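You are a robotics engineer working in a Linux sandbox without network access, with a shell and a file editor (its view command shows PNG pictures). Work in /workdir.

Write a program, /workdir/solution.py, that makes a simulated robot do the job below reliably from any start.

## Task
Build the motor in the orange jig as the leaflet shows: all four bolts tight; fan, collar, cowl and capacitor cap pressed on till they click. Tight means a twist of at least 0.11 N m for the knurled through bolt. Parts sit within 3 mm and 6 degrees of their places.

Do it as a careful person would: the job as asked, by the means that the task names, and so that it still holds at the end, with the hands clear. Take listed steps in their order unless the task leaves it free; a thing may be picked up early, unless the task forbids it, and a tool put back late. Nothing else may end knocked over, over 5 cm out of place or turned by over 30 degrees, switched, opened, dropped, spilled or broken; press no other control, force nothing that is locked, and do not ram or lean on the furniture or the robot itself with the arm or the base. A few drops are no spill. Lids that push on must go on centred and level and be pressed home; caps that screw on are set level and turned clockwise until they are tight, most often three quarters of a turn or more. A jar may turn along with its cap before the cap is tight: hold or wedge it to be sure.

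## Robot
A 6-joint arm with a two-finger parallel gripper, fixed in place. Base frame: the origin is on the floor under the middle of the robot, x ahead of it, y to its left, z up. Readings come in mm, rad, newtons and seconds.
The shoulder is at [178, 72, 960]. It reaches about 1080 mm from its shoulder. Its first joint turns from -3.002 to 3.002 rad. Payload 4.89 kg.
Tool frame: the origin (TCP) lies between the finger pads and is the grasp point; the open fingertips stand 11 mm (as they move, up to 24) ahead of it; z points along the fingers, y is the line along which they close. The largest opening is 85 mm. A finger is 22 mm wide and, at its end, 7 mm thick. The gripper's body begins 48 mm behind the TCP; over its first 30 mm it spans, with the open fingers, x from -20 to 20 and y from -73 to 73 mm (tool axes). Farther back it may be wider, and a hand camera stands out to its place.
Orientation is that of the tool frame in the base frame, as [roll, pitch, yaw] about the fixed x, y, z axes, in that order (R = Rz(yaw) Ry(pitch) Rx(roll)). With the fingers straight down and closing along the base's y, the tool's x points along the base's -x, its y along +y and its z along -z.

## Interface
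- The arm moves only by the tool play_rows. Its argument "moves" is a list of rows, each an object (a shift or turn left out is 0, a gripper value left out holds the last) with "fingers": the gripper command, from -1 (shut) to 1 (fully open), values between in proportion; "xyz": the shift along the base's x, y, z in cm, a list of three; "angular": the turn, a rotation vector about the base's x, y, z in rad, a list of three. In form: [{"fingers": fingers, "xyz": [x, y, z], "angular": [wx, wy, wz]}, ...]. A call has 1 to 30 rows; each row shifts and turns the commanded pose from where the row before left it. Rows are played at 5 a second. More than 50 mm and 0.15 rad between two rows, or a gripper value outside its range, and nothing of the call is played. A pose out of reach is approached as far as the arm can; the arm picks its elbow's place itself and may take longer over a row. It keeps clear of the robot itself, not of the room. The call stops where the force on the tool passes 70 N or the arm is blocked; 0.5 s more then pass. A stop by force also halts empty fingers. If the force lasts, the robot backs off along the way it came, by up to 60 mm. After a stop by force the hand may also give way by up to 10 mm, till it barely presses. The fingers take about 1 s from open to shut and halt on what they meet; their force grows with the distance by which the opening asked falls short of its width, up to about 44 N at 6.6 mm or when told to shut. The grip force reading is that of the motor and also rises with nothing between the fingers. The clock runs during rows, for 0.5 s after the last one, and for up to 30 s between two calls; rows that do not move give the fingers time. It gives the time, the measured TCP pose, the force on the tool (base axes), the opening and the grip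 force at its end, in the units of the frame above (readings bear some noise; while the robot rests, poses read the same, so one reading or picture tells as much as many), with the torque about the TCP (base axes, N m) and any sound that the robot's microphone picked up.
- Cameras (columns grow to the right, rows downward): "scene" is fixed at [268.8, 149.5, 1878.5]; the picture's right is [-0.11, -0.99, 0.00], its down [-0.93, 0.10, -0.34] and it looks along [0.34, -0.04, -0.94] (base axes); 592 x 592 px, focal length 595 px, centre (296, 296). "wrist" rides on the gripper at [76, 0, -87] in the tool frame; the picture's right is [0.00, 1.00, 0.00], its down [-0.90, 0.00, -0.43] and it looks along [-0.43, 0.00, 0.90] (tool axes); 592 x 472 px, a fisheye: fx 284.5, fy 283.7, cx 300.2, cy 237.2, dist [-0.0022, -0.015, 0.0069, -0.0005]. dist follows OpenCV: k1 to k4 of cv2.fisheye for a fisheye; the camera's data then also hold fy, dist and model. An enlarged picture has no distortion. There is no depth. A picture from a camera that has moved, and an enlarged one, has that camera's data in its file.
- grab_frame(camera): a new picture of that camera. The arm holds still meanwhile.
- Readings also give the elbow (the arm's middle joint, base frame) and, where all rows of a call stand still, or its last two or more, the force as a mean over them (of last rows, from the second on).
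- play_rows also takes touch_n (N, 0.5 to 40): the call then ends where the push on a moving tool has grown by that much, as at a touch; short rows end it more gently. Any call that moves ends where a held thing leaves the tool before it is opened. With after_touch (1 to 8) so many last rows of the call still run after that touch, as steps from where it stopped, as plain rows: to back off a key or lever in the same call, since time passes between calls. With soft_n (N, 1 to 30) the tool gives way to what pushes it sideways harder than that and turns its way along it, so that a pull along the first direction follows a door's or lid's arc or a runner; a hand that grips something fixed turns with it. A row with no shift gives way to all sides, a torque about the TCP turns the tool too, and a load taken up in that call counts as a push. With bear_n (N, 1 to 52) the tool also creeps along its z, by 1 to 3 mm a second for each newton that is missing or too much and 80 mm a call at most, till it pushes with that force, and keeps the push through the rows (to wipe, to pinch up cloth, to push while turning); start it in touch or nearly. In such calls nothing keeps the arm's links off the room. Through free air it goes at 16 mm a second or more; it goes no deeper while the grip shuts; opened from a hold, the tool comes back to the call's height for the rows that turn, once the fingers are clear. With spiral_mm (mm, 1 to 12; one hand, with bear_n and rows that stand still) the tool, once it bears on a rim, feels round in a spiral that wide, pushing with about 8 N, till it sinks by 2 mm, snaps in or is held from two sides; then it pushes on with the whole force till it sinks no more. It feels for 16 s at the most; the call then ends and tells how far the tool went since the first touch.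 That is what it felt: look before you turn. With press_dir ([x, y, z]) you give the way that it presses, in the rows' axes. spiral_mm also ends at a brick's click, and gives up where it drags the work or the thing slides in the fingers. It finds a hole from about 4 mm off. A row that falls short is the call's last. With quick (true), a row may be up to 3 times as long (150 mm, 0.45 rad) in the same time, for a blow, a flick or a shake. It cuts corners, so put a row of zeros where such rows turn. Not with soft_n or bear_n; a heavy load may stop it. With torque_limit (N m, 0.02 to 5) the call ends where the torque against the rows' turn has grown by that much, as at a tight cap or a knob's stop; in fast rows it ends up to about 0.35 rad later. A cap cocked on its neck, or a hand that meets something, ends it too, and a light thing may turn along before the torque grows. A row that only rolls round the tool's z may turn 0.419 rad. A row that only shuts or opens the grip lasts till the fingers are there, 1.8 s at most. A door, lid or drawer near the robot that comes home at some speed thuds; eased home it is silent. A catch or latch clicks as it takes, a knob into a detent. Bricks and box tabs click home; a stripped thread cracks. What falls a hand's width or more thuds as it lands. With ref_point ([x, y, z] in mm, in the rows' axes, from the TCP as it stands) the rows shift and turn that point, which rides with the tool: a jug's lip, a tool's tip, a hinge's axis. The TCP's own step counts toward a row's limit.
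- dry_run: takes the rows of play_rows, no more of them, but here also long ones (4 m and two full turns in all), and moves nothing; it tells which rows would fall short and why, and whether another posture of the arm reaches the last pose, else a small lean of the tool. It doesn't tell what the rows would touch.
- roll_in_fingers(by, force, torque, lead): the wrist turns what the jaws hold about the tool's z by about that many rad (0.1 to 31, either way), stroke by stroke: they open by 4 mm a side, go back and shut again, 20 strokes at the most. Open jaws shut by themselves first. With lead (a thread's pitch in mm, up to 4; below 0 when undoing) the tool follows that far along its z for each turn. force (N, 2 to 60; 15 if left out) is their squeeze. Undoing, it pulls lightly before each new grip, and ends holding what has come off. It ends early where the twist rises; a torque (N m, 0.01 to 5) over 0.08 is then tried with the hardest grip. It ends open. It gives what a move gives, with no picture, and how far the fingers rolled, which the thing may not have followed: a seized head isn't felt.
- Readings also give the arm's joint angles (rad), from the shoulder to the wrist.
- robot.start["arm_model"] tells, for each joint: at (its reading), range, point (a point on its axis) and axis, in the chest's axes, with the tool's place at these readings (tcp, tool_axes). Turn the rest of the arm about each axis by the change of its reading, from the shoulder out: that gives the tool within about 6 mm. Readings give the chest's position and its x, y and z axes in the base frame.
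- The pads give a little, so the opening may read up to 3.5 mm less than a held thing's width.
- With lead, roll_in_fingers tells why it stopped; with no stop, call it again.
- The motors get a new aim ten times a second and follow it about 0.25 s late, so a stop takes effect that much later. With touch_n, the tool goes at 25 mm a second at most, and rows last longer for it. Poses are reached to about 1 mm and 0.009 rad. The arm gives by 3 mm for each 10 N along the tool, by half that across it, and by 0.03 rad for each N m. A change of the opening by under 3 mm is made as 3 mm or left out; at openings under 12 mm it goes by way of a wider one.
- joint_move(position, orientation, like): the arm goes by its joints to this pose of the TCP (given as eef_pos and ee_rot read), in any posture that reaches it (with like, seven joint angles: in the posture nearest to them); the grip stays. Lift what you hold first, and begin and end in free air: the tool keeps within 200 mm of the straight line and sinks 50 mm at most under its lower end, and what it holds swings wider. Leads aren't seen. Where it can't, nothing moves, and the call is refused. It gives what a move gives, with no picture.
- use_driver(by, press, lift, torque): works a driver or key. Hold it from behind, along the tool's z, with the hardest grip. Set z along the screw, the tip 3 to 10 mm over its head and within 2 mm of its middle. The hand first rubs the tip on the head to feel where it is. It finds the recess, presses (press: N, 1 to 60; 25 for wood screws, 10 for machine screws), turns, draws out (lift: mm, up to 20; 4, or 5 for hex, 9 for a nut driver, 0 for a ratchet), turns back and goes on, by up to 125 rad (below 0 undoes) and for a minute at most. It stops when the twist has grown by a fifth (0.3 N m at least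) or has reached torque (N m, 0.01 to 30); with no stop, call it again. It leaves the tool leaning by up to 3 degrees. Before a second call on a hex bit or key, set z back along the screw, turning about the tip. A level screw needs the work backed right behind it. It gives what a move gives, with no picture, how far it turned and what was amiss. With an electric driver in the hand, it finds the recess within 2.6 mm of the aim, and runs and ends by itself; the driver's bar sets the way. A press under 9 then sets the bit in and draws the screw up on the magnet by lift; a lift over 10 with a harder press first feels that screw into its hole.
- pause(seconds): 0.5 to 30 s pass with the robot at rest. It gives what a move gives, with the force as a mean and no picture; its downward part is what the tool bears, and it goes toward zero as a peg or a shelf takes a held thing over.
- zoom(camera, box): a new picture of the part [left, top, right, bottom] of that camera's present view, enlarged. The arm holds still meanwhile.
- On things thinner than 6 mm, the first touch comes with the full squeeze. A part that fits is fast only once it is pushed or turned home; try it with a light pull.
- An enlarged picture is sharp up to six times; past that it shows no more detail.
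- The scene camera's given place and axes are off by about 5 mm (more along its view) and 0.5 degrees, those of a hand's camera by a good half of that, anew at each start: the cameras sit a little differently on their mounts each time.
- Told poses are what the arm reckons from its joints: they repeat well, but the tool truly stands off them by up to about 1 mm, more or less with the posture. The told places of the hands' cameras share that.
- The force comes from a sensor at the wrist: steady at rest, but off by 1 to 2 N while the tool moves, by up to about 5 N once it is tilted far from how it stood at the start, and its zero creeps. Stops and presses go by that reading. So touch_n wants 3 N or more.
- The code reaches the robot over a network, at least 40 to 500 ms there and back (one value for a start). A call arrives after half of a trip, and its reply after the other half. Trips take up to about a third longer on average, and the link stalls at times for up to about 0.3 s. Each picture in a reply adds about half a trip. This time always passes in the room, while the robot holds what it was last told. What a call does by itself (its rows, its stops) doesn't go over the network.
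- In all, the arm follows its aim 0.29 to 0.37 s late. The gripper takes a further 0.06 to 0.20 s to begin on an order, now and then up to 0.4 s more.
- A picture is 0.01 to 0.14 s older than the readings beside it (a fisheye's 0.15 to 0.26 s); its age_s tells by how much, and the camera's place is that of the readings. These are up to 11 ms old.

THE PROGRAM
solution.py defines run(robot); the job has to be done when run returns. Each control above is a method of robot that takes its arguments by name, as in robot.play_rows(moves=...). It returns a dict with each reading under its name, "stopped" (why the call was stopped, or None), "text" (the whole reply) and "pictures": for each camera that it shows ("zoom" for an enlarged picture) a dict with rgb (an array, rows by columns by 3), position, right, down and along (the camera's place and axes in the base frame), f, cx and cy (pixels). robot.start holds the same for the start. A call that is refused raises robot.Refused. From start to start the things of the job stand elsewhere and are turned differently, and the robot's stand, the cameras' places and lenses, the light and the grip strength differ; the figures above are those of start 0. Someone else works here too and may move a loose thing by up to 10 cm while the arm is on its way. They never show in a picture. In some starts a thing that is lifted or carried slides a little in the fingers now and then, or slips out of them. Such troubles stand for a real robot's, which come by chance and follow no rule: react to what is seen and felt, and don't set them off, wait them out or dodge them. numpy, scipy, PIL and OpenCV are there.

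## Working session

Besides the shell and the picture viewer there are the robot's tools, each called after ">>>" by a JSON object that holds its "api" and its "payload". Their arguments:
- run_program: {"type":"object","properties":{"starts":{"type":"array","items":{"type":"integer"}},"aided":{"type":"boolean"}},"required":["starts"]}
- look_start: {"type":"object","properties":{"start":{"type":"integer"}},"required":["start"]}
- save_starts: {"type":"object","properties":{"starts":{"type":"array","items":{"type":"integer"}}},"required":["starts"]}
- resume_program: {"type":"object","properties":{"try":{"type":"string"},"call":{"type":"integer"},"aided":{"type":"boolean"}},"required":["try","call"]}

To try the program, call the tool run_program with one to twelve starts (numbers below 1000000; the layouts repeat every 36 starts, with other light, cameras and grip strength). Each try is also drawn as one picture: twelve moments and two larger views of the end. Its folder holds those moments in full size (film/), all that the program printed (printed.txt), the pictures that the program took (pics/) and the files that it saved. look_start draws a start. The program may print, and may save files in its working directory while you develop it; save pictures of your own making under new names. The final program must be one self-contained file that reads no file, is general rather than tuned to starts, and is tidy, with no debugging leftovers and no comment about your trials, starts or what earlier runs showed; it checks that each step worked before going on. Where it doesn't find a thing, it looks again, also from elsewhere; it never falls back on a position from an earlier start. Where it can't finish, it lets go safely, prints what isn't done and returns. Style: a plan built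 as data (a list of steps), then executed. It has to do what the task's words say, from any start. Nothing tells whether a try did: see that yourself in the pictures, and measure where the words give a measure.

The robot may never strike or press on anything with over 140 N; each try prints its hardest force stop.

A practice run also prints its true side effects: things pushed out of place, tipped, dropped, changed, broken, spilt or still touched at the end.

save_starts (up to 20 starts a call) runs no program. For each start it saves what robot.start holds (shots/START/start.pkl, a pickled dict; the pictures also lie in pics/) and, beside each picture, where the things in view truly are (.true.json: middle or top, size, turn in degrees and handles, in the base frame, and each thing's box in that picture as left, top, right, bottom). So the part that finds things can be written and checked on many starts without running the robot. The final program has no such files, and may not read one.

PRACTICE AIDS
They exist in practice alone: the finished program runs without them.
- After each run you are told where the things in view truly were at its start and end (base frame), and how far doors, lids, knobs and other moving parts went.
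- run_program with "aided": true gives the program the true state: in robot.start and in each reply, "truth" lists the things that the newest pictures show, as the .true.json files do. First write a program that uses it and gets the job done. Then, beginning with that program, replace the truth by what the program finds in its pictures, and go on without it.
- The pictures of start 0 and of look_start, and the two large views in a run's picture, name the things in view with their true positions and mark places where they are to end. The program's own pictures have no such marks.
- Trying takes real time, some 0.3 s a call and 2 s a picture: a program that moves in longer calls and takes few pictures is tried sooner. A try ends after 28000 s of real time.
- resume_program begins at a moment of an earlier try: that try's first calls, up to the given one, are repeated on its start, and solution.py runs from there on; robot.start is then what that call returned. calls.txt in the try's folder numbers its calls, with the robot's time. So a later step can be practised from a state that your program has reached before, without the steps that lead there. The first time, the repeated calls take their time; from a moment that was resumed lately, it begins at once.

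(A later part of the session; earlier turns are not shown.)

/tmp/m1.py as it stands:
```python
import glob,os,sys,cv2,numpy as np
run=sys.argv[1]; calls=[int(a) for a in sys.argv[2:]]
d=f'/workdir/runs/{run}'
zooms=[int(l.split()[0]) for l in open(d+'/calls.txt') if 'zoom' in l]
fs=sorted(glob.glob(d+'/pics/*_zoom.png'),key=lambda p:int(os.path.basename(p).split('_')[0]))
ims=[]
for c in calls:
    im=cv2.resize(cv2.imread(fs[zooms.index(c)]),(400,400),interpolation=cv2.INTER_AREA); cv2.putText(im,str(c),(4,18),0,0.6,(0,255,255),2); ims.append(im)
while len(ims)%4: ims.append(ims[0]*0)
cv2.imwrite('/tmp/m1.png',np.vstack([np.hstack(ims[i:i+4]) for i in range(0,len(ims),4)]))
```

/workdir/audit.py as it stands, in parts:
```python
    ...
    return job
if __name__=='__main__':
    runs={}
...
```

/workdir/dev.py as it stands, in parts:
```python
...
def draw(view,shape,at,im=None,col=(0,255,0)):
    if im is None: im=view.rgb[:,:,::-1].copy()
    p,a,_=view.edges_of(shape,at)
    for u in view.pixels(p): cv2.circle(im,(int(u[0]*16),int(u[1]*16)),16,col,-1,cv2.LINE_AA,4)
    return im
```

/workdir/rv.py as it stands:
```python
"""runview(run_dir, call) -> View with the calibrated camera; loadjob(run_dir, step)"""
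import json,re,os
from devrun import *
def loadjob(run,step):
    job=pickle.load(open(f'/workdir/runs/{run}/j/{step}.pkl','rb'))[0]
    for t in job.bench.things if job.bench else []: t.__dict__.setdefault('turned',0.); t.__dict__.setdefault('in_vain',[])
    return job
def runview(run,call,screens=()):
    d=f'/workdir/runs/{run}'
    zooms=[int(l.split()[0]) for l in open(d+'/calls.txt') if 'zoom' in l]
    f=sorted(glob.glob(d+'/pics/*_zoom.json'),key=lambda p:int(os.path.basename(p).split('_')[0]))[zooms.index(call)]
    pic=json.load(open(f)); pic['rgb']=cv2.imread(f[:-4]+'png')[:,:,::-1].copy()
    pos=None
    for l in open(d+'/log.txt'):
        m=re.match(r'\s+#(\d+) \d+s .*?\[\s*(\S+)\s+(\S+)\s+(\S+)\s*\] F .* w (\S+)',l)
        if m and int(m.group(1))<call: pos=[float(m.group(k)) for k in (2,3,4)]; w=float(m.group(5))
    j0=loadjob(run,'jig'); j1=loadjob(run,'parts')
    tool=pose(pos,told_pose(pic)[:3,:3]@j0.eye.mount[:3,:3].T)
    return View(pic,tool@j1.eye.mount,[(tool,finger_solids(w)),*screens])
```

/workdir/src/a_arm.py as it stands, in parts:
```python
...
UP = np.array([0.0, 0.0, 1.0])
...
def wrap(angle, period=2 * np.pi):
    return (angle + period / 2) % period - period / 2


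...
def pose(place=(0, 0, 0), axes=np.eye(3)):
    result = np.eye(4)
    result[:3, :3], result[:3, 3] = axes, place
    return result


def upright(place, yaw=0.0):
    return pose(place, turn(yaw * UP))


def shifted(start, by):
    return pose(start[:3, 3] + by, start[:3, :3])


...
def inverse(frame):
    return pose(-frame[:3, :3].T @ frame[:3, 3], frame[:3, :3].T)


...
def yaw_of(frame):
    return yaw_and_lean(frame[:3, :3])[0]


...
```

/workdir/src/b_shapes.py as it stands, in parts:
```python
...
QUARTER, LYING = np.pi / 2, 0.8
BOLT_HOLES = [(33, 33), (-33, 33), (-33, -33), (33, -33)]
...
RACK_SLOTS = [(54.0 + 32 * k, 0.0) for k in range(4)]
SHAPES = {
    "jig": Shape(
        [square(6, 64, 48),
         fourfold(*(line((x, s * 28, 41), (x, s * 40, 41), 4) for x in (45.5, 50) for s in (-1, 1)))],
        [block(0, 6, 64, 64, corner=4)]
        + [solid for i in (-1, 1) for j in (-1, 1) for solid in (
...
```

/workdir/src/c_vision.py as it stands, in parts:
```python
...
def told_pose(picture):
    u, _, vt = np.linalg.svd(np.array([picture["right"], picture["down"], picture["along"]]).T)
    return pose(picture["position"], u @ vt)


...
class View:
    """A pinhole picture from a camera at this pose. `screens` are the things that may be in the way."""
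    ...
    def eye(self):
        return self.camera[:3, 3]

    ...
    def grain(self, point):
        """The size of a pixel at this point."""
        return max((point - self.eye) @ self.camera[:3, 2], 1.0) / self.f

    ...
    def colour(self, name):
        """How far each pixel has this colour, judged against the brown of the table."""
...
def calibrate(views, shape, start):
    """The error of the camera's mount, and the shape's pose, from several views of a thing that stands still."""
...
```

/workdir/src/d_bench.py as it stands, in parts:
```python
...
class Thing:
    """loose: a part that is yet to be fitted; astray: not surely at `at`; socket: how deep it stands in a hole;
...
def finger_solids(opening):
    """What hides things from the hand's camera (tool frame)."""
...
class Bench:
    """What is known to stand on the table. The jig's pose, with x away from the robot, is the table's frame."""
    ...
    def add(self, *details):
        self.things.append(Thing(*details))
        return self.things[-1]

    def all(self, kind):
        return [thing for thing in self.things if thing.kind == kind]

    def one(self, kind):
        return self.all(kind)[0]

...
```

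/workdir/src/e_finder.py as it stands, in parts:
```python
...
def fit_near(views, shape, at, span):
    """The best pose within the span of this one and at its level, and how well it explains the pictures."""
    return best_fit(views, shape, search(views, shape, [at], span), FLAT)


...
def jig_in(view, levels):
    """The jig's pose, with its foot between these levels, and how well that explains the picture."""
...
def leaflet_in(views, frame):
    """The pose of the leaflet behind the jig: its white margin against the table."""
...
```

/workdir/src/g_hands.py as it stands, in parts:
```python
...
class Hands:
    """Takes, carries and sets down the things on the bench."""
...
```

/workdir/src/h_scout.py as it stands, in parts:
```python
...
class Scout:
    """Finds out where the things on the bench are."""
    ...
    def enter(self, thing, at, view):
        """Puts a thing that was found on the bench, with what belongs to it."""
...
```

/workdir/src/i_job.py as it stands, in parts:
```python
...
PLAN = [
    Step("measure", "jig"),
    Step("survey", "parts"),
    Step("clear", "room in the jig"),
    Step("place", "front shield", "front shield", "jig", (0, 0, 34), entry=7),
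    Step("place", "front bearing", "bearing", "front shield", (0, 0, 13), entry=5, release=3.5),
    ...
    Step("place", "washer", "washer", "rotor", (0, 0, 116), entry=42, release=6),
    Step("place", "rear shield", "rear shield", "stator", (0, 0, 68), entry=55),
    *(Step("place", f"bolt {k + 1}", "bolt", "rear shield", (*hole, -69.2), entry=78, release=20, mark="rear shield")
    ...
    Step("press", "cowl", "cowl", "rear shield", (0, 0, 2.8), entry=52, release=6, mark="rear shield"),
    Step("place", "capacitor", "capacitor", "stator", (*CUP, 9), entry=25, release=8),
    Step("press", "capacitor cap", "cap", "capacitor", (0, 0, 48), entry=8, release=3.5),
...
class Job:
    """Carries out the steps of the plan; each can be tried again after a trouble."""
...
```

```bash
cd /workdir && cat src/g_hands.py
```

```text
from f_eye import *  # dev

# ---------------------------------------------------------------- handling

# The pitches and offsets of grasps, the handiest first.
END_STYLES = [(0, 0), (0.25, 0), (-0.25, 0), (0, 4.5), (0, -4.5), (0.5, 0), (-0.5, 0), (0.25, 4), (-0.25, -4),
              (0.75, 0), (-0.75, 0)]
SIDE_STYLES = [(pitch, 0) for pitch in (0.785, 0.6, 0.95, 1.2, 1.5, -1.5, -1.2, -0.95, -0.7, 1.95, -1.95, 2.2, -2.2)]
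ENDWISE_STYLES = [(QUARTER, aside) for aside in (0, 6, -6)]
# How far back from a grasp the hand's room is checked.
APPROACH = (0, 7, 15, 23, 31, 40, 50, 60, 70, 83, 98, 115)
PRESS_FORCES = (13, 21, 29, 37, 45, 52)
TURNS = np.arange(24) * np.pi / 12


def alike(shape, at):
    """The poses in which the shape looks as it does in this one."""
    return [at @ upright([0, 0, 0], yaw) for yaw in (np.arange(0, 6.28, shape.period) if shape.period else TURNS)]


def likeliest(misses):
    """Where to try for a hole next, after these places were tried in vain."""
    aims = grid(4, 0.33)
    odds = np.exp(-np.linalg.norm(aims, axis=1))
    for miss in misses:
        odds *= 1 - 0.9 * np.exp(-(np.linalg.norm(aims - miss, axis=1) / 1.2) ** 2)
    return aims[odds.argmax()]


class Hands:
    """Takes, carries and sets down the things on the bench."""

    def __init__(self, arm, eye, bench):
        self.arm, self.eye, self.bench = arm, eye, bench
        self.held = self.grasp = self.in_hand = self.as_taken = self.home = self.gripped = None

    # -- moving

    def within_reach(self, tool):
        inward = -unit((tool[:3, 3] - self.arm.shoulder) * [1, 1, 0])
        return next(filter(self.arm.reaches, (shifted(tool, far * inward) for far in range(0, 300, 4))), tool)

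    def swept(self, balls, way):
        """These balls of the hand, with those of the arm, at each pose of the way."""
        return np.concatenate([carried(balls, way), [self.arm.links(tool) for tool in way]], 1)

    def lowest(self, way, balls, gap):
        """For each pose of the way, the least height of the tool that leaves this gap."""
        swept, others = self.swept(balls, way), self.bench.others(self.held)
        low = gap - self.bench.headroom(swept)
        high = low + 384

        def free(lift):
            return self.bench.room(swept + lift[:, None, None] * [0, 0, 1, 0], others, gap) >= gap

        high = np.where(free(low), low, high)
        for _ in range(6):
            middle = (low + high) / 2
            clear = free(middle)
            low, high = np.where(clear, low, middle), np.where(clear, middle, high)
        return high + [step[2, 3] for step in way]

    def balls(self, opening=None):
        """Balls that cover the hand, on its way to this opening, and what it holds."""
        openings = (self.arm.opening, opening or self.arm.opening)
        hull = apply(self.in_hand, self.held.shape.hull()) if self.held else np.zeros((0, 3))
        return np.vstack([hand_balls(max(openings), tip_ahead(min(openings))), np.c_[hull, np.zeros(len(hull))]])

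    def travel(self, goal, opening=None):
        """Goes to the goal clear of everything. A part is carried low, and round things rather than over them."""
        arm, balls = self.arm, self.balls(opening)
        across = (goal[:3, 3] - arm.place) * [1, 1, 0]
        swing = np.linalg.norm(turn_vector(goal[:3, :3] @ arm.tool[:3, :3].T))
        straight = arm.way(goal, int(max(np.linalg.norm(across) / 18, 6 * swing, 2)))
        if self.held is None:
            route = self.lifted(straight, balls, 20, 0, max(arm.place[2], goal[2, 3]))
        else:
            bulges = np.linalg.norm(across) * np.array([0, 0.15, -0.15, 0.3, -0.3, 0.5, -0.5])
            route = min((self.carry_route(straight, balls, bulge * unit(np.cross(UP, across))) for bulge in bulges),
                        key=lambda option: option[0])[1]
        arm.follow([route[:1], route[1:], [goal]], step=25 if self.held else 45, opening=opening)

    def lifted(self, way, balls, gap, steepness, heights):
        """The way, raised from these heights to leave the gap, and drawn in where it would be out of reach."""
        route, apart = way, np.abs(np.subtract.outer(*[np.arange(len(way))] * 2))
        for _ in range(2):
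            least = self.lowest(route, balls, gap)
            heights = np.maximum(heights, (least - steepness * np.maximum(apart - 1, 0)).max(1))
            raised = [shifted(step, (height - step[2, 3]) * UP) for step, height in zip(way, heights)]
            route = [self.within_reach(step) for step in raised]
            if np.allclose(route, raised):
                break
        return route

    def carry_route(self, straight, balls, bulge):
        """The way, bent sideways by the bulge and following the heights of the things below: (cost, poses)."""
        way = [shifted(step, np.sin(s) * bulge) for step, s in zip(straight, np.linspace(0, np.pi, len(straight)))]
        route = self.lifted(way, balls, 14, 45, self.bench.table)
        places = np.array([step[:3, 3] for step in route])
        astray = np.linalg.norm((places - np.array(way)[:, :3, 3])[:, :2], axis=1) + 50 * ~self.bench.spans(places, 50)
        lengths = np.linalg.norm(np.gradient(places[:, :2], axis=0), axis=1)
        return (lengths * (self.bench.headroom(carried(balls, route)) + 20 + 10 * astray)).sum(), route

    def rise(self, by):
        self.arm.follow([[self.within_reach(shifted(self.arm.tool, by * UP))]], step=15)

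    def draw_out(self):
        """Draws the hand back, or else aside, from under what overhangs it; returns that shift."""
        tool, balls, others = self.arm.tool, self.balls(), self.bench.others(self.held)

        def gap(shift):
            far = np.linalg.norm(shift)
            way = [shifted(tool, min(gone, far) * unit(shift) + max(gone - far, 0) * UP) for gone in range(6, 160, 6)]
            return self.bench.room(self.swept(balls, way), others, 2.5).min() - 0.02 * far

        backward = [-unit(tool[:3, 2] * [1, 1, steep]) for steep in (1, 0.25)]
        sideways = [level(bearing) + 0.3 * UP for bearing in TURNS[::2]]
        best = max((far * way for far in (0, 12, 25, 40, 60) for way in backward), key=gap)
        if gap(best) < 0.7:
            aside = max((far * way for far in (8, 16, 30, 50) for way in sideways), key=gap)
            best = aside if gap(aside) > gap(best) + 0.7 else best
        if best.any():
            self.note("drawn out", best, gap(0 * best), gap(best))  # dev
            self.arm.follow([[shifted(tool, best)]], step=10)
        return best

    # -- looking

    def look_at(self, thing, margin):
        reach = max(thing.shape.radius, thing.shape.height / 2)
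        return self.eye.look(thing.middle, reach + margin, self.bench.screens(thing, self.held))

    def locate(self, thing, span, propped=FLAT):
        """Measures afresh where a resting thing is; tells whether it was found within the span."""
        view, shape = self.look_at(thing, span + 6), thing.shape
        at, share = fit_near([view], shape, thing.at, span)
        if propped and share < 0.8:
            raised = search([view], shape, [shifted(thing.at, z * UP) for z in range(-2, 16, 2)], span, keep=3)
            other, better = best_fit([view], shape, raised, PROPPED)
            if better > max(share + 0.1, 0.62):
                at, share = other, better
        self.seen("locate", view, thing, at, share)  # dev
        thing.astray = share < 0.47 - SHINY * shape.slender * (1 + thing.lying)
        if not thing.astray:
            thing.at = at
        return not thing.astray

    def in_sight(self, thing):
        """Whether most of the thing can be seen from where the camera is."""
        eye, points = (self.arm.tool @ self.eye.mount)[:3, 3], thing.shape.edges[:, :3]
        screens = [(self.arm.tool, finger_solids(self.arm.opening)), *self.bench.screens(thing)]
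        return screened(screens, apply(thing.at, points), eye).mean() < 0.4

    def check_hold(self, doubtful=False):
        """Measures afresh how the part sits in the fingers, in which it may have slid or turned. A picture tells
        little of how far off a slender part is, so short of doubt that is taken to slide downward only."""
        thing, tool, shape = self.held, self.arm.tool, self.held.shape
        if abs(self.arm.opening - self.gripped) > 2.5:
            raise Trouble(f"the {thing.kind} has slipped in the fingers")
        earlier, thing.at = thing.at, tool @ self.in_hand
        view, axes = self.look_at(thing, 12), tool[:3, :3]
        at, share = fit([view], shape, thing.at, (0.3, 0.6, 0.15, 0.003, 0.002, 0.01), axes, (5, 3, 2))
        if share < 0.8:
            pads, best = apply(tool, [0, 0, tip_ahead(self.gripped) - 5]), share + 0.12
            lever = np.linalg.norm(apply(at, shape.edges[:, :3]) - pads, axis=1).max()
            tilts = np.linspace(-0.2, 0.2, 2 * int(0.13 * lever) + 3)
            guesses = [nudged(at, np.array([0, 0, 0, roll, tilt, 0]), pads, axes) for tilt in tilts
                       for roll in (0, -0.02, 0.02, -0.04, 0.04) if not roll or shape.slender or abs(tilt) < 0.001]
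            guesses += [at @ upright([0, 0, 0], twist) for twist in np.arange(-12, 13) * 0.03 if shape.period]
            wary = shape.slender and not doubtful and share > 0.3
            if wary:
                ways, play = unit(UP + thing.at[:3, :3] @ earlier[2, :3])[None], 0.5
            else:
                ways, play = axes[:, [0, 2]].T, 2.0
            for guess in search([view], shape, guesses, 10, ways, keep=4):
                slid, better = fit([view], shape, guess, play * np.array([1, 1, 1, 0.008, 0.02, 0.02]), axes)
                self.seen("hold-loose", view, thing, slid, better)  # dev
                risen = (apply(slid @ inverse(tool @ self.as_taken), pads) - pads)[2]
                worth = better - (2.5 if wary else 0.5) * lean_of(inverse(thing.at) @ slid) - 0.08 * max(risen - 0.5, 0)
                if worth > best:
                    at, share, best = slid, better, worth
        self.seen("hold", view, thing, at, share)  # dev
        if share < min(0.25, 0.5 * view.edges_of(shape, at)[2]):
            raise Trouble(f"the {thing.kind} is not seen in the fingers")
        thing.at, self.in_hand = at, inverse(tool) @ at
        return view

    def drift(self, view, mark):
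        """The shift by which a fixed thing seems off its place in this picture, from the arm's present posture."""
        view.screens = view.screens[:1] + self.bench.screens(mark)
        at, share = fit([view], mark.shape, mark.at, (1, 1, 0.2, 0.002, 0.002, 0.005), reaches=(6, 3, 2))
        self.seen("mark", view, mark, at, share)  # dev
        enough = np.clip(1.2 * view.edges_of(mark.shape, at)[2], 0.15, 0.5)
        return at @ inverse(mark.at) if share > enough else np.eye(4)

    # -- choosing a grasp

    def needs_pinch(self, thing):
        """A thin part that lies flat can only be nipped by the pads' corners."""
        return thing.shape.height < 3 and not self.bench.on_rest(thing)

    def grasps(self, thing, pitch, aside):
        if pitch == QUARTER:
            return [endwise_grasp(azimuth, grip, aside, roll) for grip in FACE_GRIPS[thing.kind] for azimuth in TURNS
                    for roll in (QUARTER, -QUARTER)]
        if thing.lying:
            return [Grasp(azimuth, pitch, *grip) for grip in SIDE_GRIPS[thing.kind] for azimuth in TURNS]
        width, height = END_GRIPS[thing.kind]
        if self.needs_pinch(thing):
            return [Grasp(azimuth, pitch, width, HEADROOM + 0.3, aside=3.5 * np.sign(pitch) * np.cos(pitch))
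                    for azimuth in TURNS if abs(pitch) > 0.4]
        azimuths = TURNS[::12] if thing.kind == "stator" else TURNS
        return [Grasp(azimuth, pitch, width, height, aside=aside) for azimuth in azimuths]

    def merit(self, grasp, at, others, socket=0.0):
        """How good the grasp is with the part at this pose, and for lifting it straight out of a socket there;
        below zero if it won't do."""
        tool = at @ grasp.hand
        if tilt_of(tool) > 1.2 or not all(map(self.arm.reaches, (shifted(tool, (socket + 15) * UP), backed(tool, 45)))):
            return -1.0
        balls = self.swept(grasp.balls, [backed(tool, back) for back in APPROACH])
        gap = self.bench.room(balls, others, 6).min()
        shut = self.bench.room(carried(grasp.pads, [tool]), others, 1).min()
        if gap < 0.7 or shut < 0 or self.bench.headroom(balls).min() < HEADROOM:
            return -1.0
        return gap + 9 - 3 * tilt_of(tool) - 0.2 * abs(grasp.aside) - 0.6 * abs(self.arm.roll(tool))

    def choose_grasp(self, thing, seats, release, others=None, suits=lambda grasp: True):
        """The best grasp that has room both where the part is and `release` over one of the seats, with that seat."""
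        others, best = self.bench.others(thing) if others is None else others, (-np.inf, None, None)
        for style in SIDE_STYLES + ENDWISE_STYLES if thing.lying else END_STYLES:
            options = [(self.merit(grasp, thing.at, others, thing.socket), grasp)
                       for grasp in self.grasps(thing, *style) if suits(grasp)]
            options = [(here - grasp.drawback - 5 * thing.in_vain.count(grasp.style), grasp)
                       for here, grasp in options if here > 0]
            for here, grasp in sorted(options, key=lambda option: -option[0])[:5 if thing.shape.period else 2]:
                there = [self.merit(grasp, shifted(seat, release * UP), others) for seat in seats]
                if max(there) > 0 and here + max(there) > best[0]:
                    best = here + max(there), grasp, seats[np.argmax(there)]
            if best[0] > 24:
                break
        return best[1:]

    # -- taking and putting

    def standoff(self, thing, grasp):
        """How far back along its axis the tool is clear of the part."""
        tool = thing.at @ grasp.hand
        top = apply(thing.at, thing.shape.hull())[:, 2].max()
        return (top - carried(grasp.balls, [tool])[0, :, 2].min() + 8) / -tool[2, 2]

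    def straddle(self, thing, grasp):
        """Brings the open fingers down on both sides of the part."""
        arm, back = self.arm, min(self.standoff(thing, grasp), 70)
        self.travel(self.within_reach(backed(thing.at @ grasp.hand, back + 45)), grasp.opening)
        if not self.locate(thing, 10):
            raise Trouble(f"the {thing.kind} is not where it was")
        arm.move(self.within_reach(backed(thing.at @ grasp.hand, back)), step=25)
        if self.in_sight(thing) and not self.locate(thing, 3):
            raise Trouble(f"the {thing.kind} is not where it was")
        tool = thing.at @ grasp.hand
        snug = grasp.opening - grasp.width < 3
        for aside in (0, 0.6, -0.6, 0, 1.2, -1.2) if snug else (0, 0):
            start = shifted(backed(tool, back), aside * tool[:3, 1])
            arm.trim(start, 0.35 if snug else 0.7)
            touched = arm.feel((tool[2, 3] - arm.place[2]) / tool[2, 2] * tool[:3, 2], 7, 5)
            if not touched or arm.place[2] < tool[2, 3] + 2:
                return
            arm.move(start, step=10)
        thing.astray = True
        thing.in_vain.append(grasp.style)
        raise Trouble(f"the fingers met something beside the {thing.kind}")

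    def take(self, thing, grasp):
        arm = self.arm
        self.straddle(thing, grasp)
        pinch = self.needs_pinch(thing)
        if pinch:
            arm.feel(-4 * UP, 3, 1)
            arm.set_opening(grasp.width + 2)
        arm.set_opening(grasp.width - 2 if pinch else 0)
        miss = inverse(arm.tool) @ thing.at @ grasp.hand
        if pinch:
            arm.shift(6 * UP, 3)
            arm.set_opening(0)
        if abs(arm.opening - grasp.width + 1) > 3:
            arm.set_opening(grasp.opening)
            thing.astray = True
            thing.in_vain.append(grasp.style)
            raise Trouble(f"the fingers missed the {thing.kind}")
        self.held, self.grasp, self.home, self.gripped, arm.loaded = thing, grasp, thing.at, arm.opening, True
        self.in_hand = pose(miss[:3, 3] * [1, 0, 1], turn(turn_vector(miss[:3, :3]) * [0, 1, 0])) @ inverse(grasp.hand)
        self.as_taken = self.in_hand
        if not thing.socket:
            self.home = shifted(self.home, self.draw_out() * [1, 1, 0])
        self.rise(thing.socket + 14)
        self.check_hold()

    def over(self, seat, height):
        """The tool pose that holds the part this high over its seat."""
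        return shifted(seat, height * UP) @ inverse(self.in_hand)

    def above(self, seat):
        """How high the held part is over its seat."""
        return (self.arm.tool @ self.in_hand)[2, 3] - seat[2, 3]

    def lower(self, seat, entry, release, mark=None):
        """Carries the part over its seat and lowers it to `release` or less, feeling for the way in below `entry`.
        `mark` is a thing that the seat belongs to and that is to be seen from there."""
        arm, misses = self.arm, []
        self.travel(self.over(seat, entry + 14))
        view = self.check_hold()
        if mark:
            seat = self.drift(view, mark) @ seat
        for attempt in range(14):
            start = shifted(self.over(seat, entry + 6), likeliest(misses))
            arm.move(start, step=12)
            arm.trim(start)
            arm.feel(-(entry + 8.5) * UP, 8 if self.grasp.width > 39 else 6, 3)
            self.note("lowered", self.above(seat), (arm.tool @ self.in_hand - seat)[:2, 3], arm.force)  # dev
            if self.above(seat) > release and attempt % 3 == 0:
                self.check_hold(doubtful=attempt > 3)
            if self.above(seat) <= release:
                return
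            misses.append((arm.tool @ self.in_hand - seat)[:3, 3] * [1, 1, 0])
            arm.shift((entry + 6 - self.above(seat)) * UP, 10)
        self.held.in_vain.append(self.grasp.style)
        raise Trouble(f"the {self.held.kind} does not go in")

    def release(self):
        self.held, self.arm.loaded = None, False
        self.arm.set_opening(self.grasp.opening)

    def let_go(self, seat):
        thing = self.held
        self.release()
        thing.at = seat
        back = min(self.standoff(thing, self.grasp), 70) + 25
        self.arm.follow([[self.within_reach(backed(self.arm.tool, back))]], step=15)

    def press(self, thing, seat):
        """Pushes on the part's top with the fingertips, harder and harder, until it clicks."""
        arm, others, clicks = self.arm, self.bench.others(thing), self.arm.clicks
        grasp = max((Grasp(azimuth, 0, 11, thing.shape.height, play=0) for azimuth in TURNS),
                    key=lambda grasp: self.merit(grasp, seat, others))
        if self.merit(grasp, seat, others) < 0:
            raise Trouble(f"there is no room to press the {thing.kind}")
        start = backed(seat @ grasp.hand, 18)
        self.travel(start, grasp.opening)
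        arm.trim(start)
        arm.feel(-21 * UP, 5, 3)
        self.note("touched", arm.place[2] - start[2, 3] + 18)  # dev
        for force in PRESS_FORCES:
            if arm.clicks > clicks or arm.place[2] > start[2, 3] - 10:
                break
            arm.play([row()] * 4, bear_n=force)
            self.note("pressed", force, arm.place[2] - start[2, 3] + 18, arm.force)  # dev
        arm.shift(20 * UP, 10)
        self.rise(25)

    def put_back(self):
        """Sets the held part down where it came from; failing that, on an open place, by feel alone."""
        arm, thing = self.arm, self.held
        self.rise(20)
        try:
            self.lower(self.home, thing.socket + 30, max(thing.socket - 15, 0) or 45)
        except Dropped:
            raise
        except Trouble:
            at = arm.tool @ self.in_hand
            lowest = apply(at, thing.shape.hull())[:, 2].min()
            spot = self.bench.open_spots(thing, arm.shoulder)[0]
            self.travel(shifted(arm.tool, spot - [at[0, 3], at[1, 3], lowest - 50]))
            arm.feel(-70 * UP, 6, 4)
        self.let_go(arm.tool @ self.in_hand)

    def withdraw(self):
        """After a trouble: puts back what is still held, and lifts the hand clear."""
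        arm, thing = self.arm, self.held
        if thing:
            arm.rest(1.0)
            thing.at, thing.astray = arm.tool @ self.in_hand, True
            if arm.opening > max(self.gripped - 6, self.gripped / 2):
                self.put_back()
            else:
                self.release()
        self.draw_out()
        self.rise(max(self.bench.table + 200 - arm.place[2], 30))
```

```bash
cd /workdir && cat > t30.py <<'E'
"""offline scenes with a lying bolt: list of (name, wide view, bench, lost_at, true pose or None)"""
from rv import *
def pic_of(run,call):
    d=f'/workdir/runs/{run}'
    zooms=[int(l.split()[0]) for l in open(d+'/calls.txt') if 'zoom' in l]
    f=sorted(glob.glob(d+'/pics/*_zoom.json'),key=lambda p:int(os.path.basename(p).split('_')[0]))[zooms.index(call)]
    pic=json.load(open(f)); pic['rgb']=cv2.imread(f[:-4]+'png')[:,:,::-1].copy(); return pic
class Dummy:
    Refused=RuntimeError
    def __init__(s,start): s.start=start
def scene341():
    run='048_start341'; job=Job(Dummy(pickle.load(open('shots/341/start.pkl','rb'))))
    views=[View(p,told_pose(p)) for p in (pic_of(run,c) for c in range(4,17,2))]
    at,share=jig_in(views[0],(720,760)); at=upright(at[:3,3],np.pi/4+wrap(yaw_of(at)-np.pi/4,QUARTER))
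    fix,at,share=calibrate(views,SHAPES['jig'],at); print('cal',fix[:3,3],at[:3,3],np.degrees(yaw_of(at)),share)
    m0=job.eye.mount; job.eye.mount=m0@fix
    job.bench=b=Bench(at); job.hands=Hands(job.arm,job.eye,b); job.scout=Scout(job.hands); job.parts={'jig':b.one('jig')}
    def view(c,w=85):
        p=pic_of(run,c); return View(p,told_pose(p)@fix,[(told_pose(p)@inverse(m0),finger_solids(w))])
    for s in PLAN[3:12]:
        if s.on: job.parts[s.name]=b.add(s.kind,job.parts[s.on].at@upright(s.offset,s.yaw),False,s.entry)
    v=view(289); T=b.table
    for k,xy,yaw in (('fan',(715,590),0),('collar',(947,500),0),('cowl',(512,907),-134),('cap',(564,336),0),('capacitor',(806,217),0)):
        b.add(k,upright([*xy,T],np.radians(yaw)))
    b.add('rest',upright([702,246,T],np.radians(-50)),False)
    g=[upright([817,470,T],np.radians(-45)+k*np.pi)@pose([-RACK_SLOTS[0][0],-RACK_SLOTS[0][1],0]) for k in (0,1)]
    rack,sh=max((fit_near([v],SHAPES['rack'],a,5) for a in g),key=lambda i:i[1]); print('rack',rack[:3,3],sh)
    job.scout.enter(Thing('rack',None),rack,v)
    b.add('leaflet',leaflet_in([view(284),v],b.frame),False)
    bolt=min(b.all('bolt'),key=lambda t:np.linalg.norm(t.middle-at[:3,3])); job.parts['bolt 1']=bolt
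    job.hands.home=bolt.at
    job.seat=job.parts['rear shield'].at@pose([*BOLT_HOLES[0],-69.2]); bolt.at=shifted(job.seat,80*UP); bolt.astray=True
    return job,view
if __name__=='__main__':
    job,view=scene341()
    ims=[]
    for c in (284,289,294,299):
        v=view(c); im=None
        for t in job.bench.things:
            if not t.astray and t.kind!='leaflet': im=draw(v,t.shape,t.at,im)
        g=(v.colour('grey')*255).astype(np.uint8)
        ims.append(np.vstack([cv2.resize(im,(480,480)),cv2.resize(cv2.cvtColor(g,cv2.COLOR_GRAY2BGR),(480,480))])); print(c,v.rgb.shape,v.grain(np.array([706,540,746.])))
    cv2.imwrite('/tmp/m1.png',np.hstack(ims))
E
python3 t30.py; for r in 043_start226 042_start182 044_start254; do echo $r; grep -E "!!|scan bolt|size bolt" runs/$r/log.txt | cut -c1-150 | head -9; done
```

```text
cal [ 1.27 -0.89  1.87] [599.87 558.9  740.41] 45.075773953610515 0.9380053908355795
rack [777.98 508.53 740.44] 0.9788732394366197
284 (592, 592, 3) 1.240545121400848
289 (592, 592, 3) 1.2029878026982137
294 (592, 592, 3) 1.2455165748053312
299 (592, 592, 3) 1.061343077683901
043_start226
!! bolt 1: a part slipped out of the fingers
   #246 scan bolt: moved [ -6.17 -17.2   19.97] [ 2.8  1.  -3.1] share 0.29 at [721.7 685.   74.4] ERR [ 65.5 206.   24. ] tilt 3
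   #247 scan bolt: moved [27.25 17.82 53.19] [ 18.8  18.3 -15.9] share 0.38 at [497.1 183.8  55.6] ERR [-189.9 -219.1  -12.6] tilt 0
   #248 scan bolt: moved [-2.03  3.05  0.  ] [0. 0. 0.] share -0.15 at [459.  177.9   2.4] ERR [-215.9 -219.6  -45.1] tilt 0
   #251 scan bolt: moved [ -7.88   5.43 -12.19] [ 3.3  5.2 -1.3] share 0.26 at [760.7 577.2  42.2] ERR [ 79.2 163.8  -1.3] tilt 3
   #252 scan bolt: moved [-0.12 -1.64  7.15] [-4.1 -4.2  0.4] share 0.35 at [707.9 387.5  49.6] ERR [12.4  8.7 -2.7] tilt 0
   #253 scan bolt: moved [ 0.79 -2.4  -0.  ] [-0.  -0.   1.7] share 0.09 at [571.8 461.4   2.4] ERR [-22.8  27.7 -46.1] tilt 3
   #256 scan bolt: moved [ 5.65  5.54 -4.73] [-1.6 -1.4  4.2] share 0.34 at [635.  432.7   6.7] ERR [-38.9  30.6 -43.6] tilt 3
   #257 scan bolt: moved [-94.18 135.26  43.84] [ 29.2 -27.3 156.5] share 0.39 at [486.3 192.2  46.3] ERR [-203.5 -211.6  -23.3] tilt 0
042_start182
!! bolt 1: a part slipped out of the fingers
   #247 scan bolt: moved [-0.2  -0.72  1.95] [ 0.1  0.3 -1.6] share 0.68 at [626.8 406.4   4.4] ERR [0.  0.9 2. ] tilt 86
   #248 scan bolt: moved [0. 0. 0.] [0. 0. 0.] share -0.15 at [346.3 289.8   2.4] ERR [-201.7 -159.8   -0.2] tilt 86
   #249 scan bolt: moved [-1.65  1.47 -0.  ] [ 0.   0.  -0.1] share 0.33 at [511.4 124.    2.4] ERR [-102.  -259.8   -0.2] tilt 86
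   #255 size bolt: moved [ 0.38  0.54 -1.94] [-0.1 -0.2  0. ] share 0.36 at [627.1 407.    2.4] ERR [ 0.4  1.4 -0.2] tilt 86
   #255 size bolt: moved [ 0.38  0.54 -1.94] [-0.1 -0.2  0. ] share 0.36 at [627.1 407.    2.4] ERR [ 0.4  1.4 -0.2] tilt 86
   #255 size bolt: moved [ 0.38  0.54 -1.94] [-0.1 -0.2  0. ] share 0.36 at [627.1 407.    2.4] ERR [ 0.4  1.4 -0.2] tilt 86
   #258 scan bolt: moved [ 0.09 -0.45 -0.43] [ 0.6  3.6 -1. ] share 0.72 at [627.3 406.3   2. ] ERR [0.7 0.1 2.3] tilt 86
   #259 scan bolt: moved [ 0.91 -0.53 -0.  ] [ 0.   0.  -0.2] share 0.55 at [375.4 260.2   2.4] ERR [-172.5 -189.3   -0.2] tilt 86
044_start254
!! bolt 1: a part slipped out of the fingers
   #244 scan bolt: moved [-0.55 -3.04 14.01] [-2.3 -5.9 -0.7] share 0.74 at [620.9 398.4  16.5] ERR [-1.  -2.5  9.3] tilt 86
   #245 scan bolt: moved [0. 0. 0.] [0. 0. 0.] share -0.15 at [402.8 232.1   2.4] ERR [-142.  -218.4    0.4] tilt 86
   #246 scan bolt: moved [1.4  2.33 0.  ] [-0.   0.   0.6] share 0.41 at [758.1 597.6  54.4] ERR [ 49.  179.6   7.4] tilt 0
   #252 size bolt: moved [  0.04   1.92 -14.01] [ 2.4  5.9 -0.9] share 0.41 at [620.9 400.3   2.4] ERR [-0.6  0.   0.4] tilt 86
   #252 size bolt: moved [  0.04   1.92 -14.01] [ 2.4  5.9 -0.9] share 0.41 at [620.9 400.3   2.4] ERR [-0.6  0.   0.4] tilt 86
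   #252 size bolt: moved [  0.04   1.92 -14.01] [ 2.4  5.9 -0.9] share 0.41 at [620.9 400.3   2.4] ERR [-0.6  0.   0.4] tilt 86
!! bolt 1: the bolt is not on its seat
!! bolt 2: a part slipped out of the fingers
```

View /tmp/m1.png

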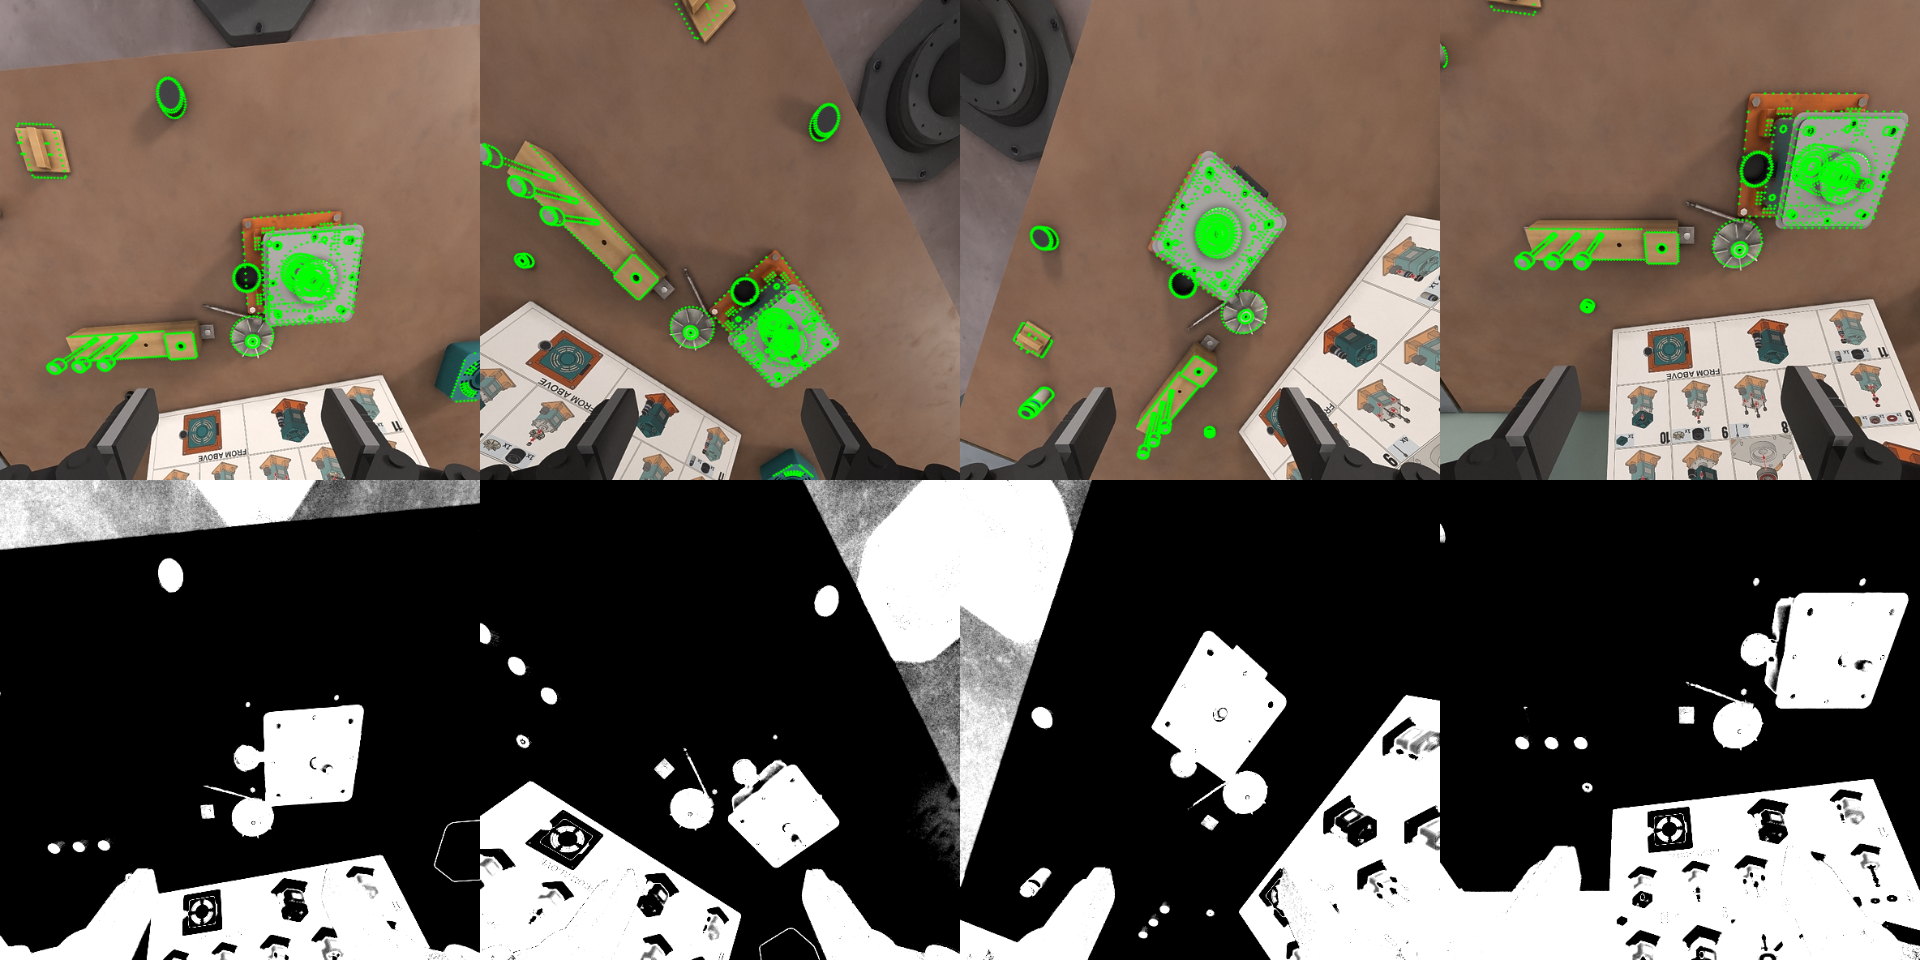

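```bash
cd /workdir && grep -n -E "dropped on purpose|!! bolt" runs/043_start226/log.txt | head -3; sed -n 238,266p runs/043_start226/calls.txt | awk '{printf "%s:%s  ", $1,$4}'; python3 /tmp/m1.py 043_start226 243 245 250 255
```

```text
281:   ** dropped on purpose at [595.84 437.55  68.13]
282:!! bolt 1: a part slipped out of the fingers
407:!! bolt 1: not to be seen: bolt
238:zoom  239:play_rows  240:play_rows  241:pause  242:play_rows  243:play_rows  244:play_rows  245:zoom  246:zoom  247:zoom  248:zoom  249:play_rows  250:zoom  251:zoom  252:zoom  253:zoom  254:play_rows  255:zoom  256:zoom  257:zoom  258:zoom  259:play_rows  260:zoom  261:play_rows  262:zoom  263:play_rows  264:zoom  265:play_rows  266:zoom  Traceback (most recent call last):
  File "/tmp/m1.py", line 8, in <module>
    im=cv2.resize(cv2.imread(fs[zooms.index(c)]),(400,400),interpolation=cv2.INTER_AREA); cv2.putText(im,str(c),(4,18),0,0.6,(0,255,255),2); ims.append(im)
                                ~~~~~~~~~~~^^^
ValueError: 243 is not in list
```

View /tmp/m1.png

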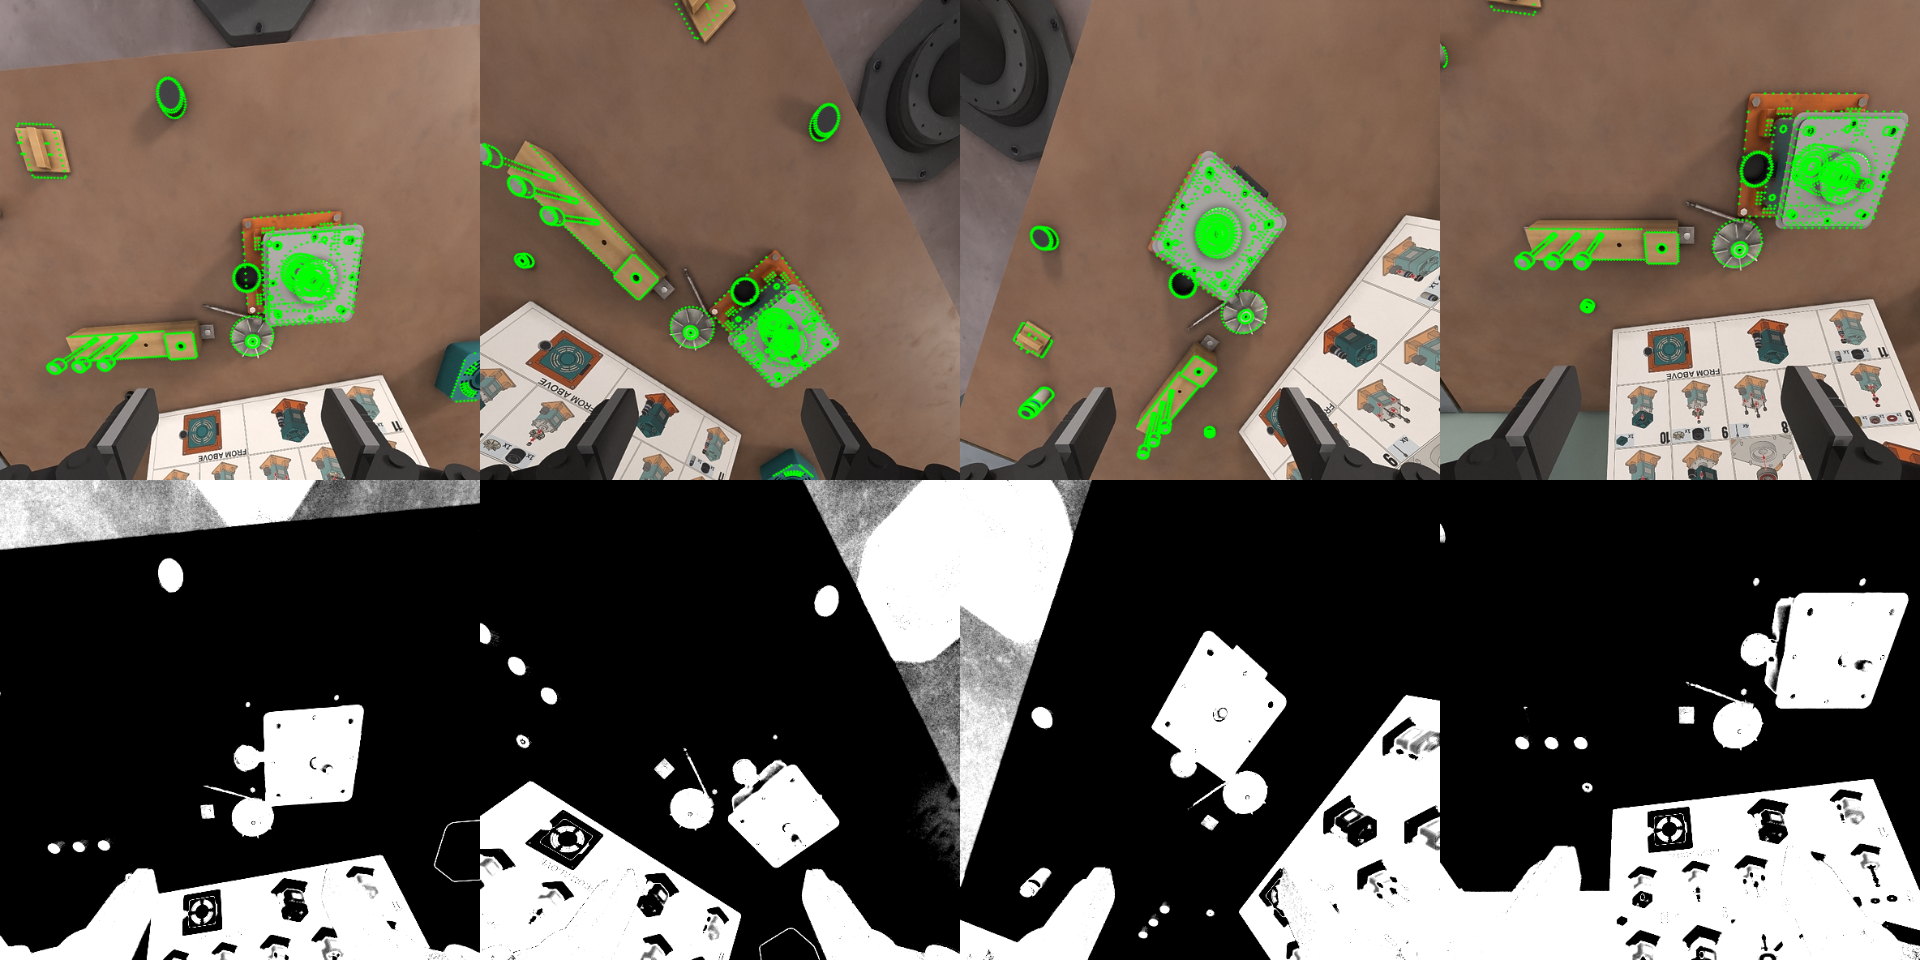

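```bash
cd /workdir && python3 /tmp/m1.py 043_start226 245 250 252 253 && cp /tmp/m1.png /tmp/m2.png
```

```text
(no output)
```

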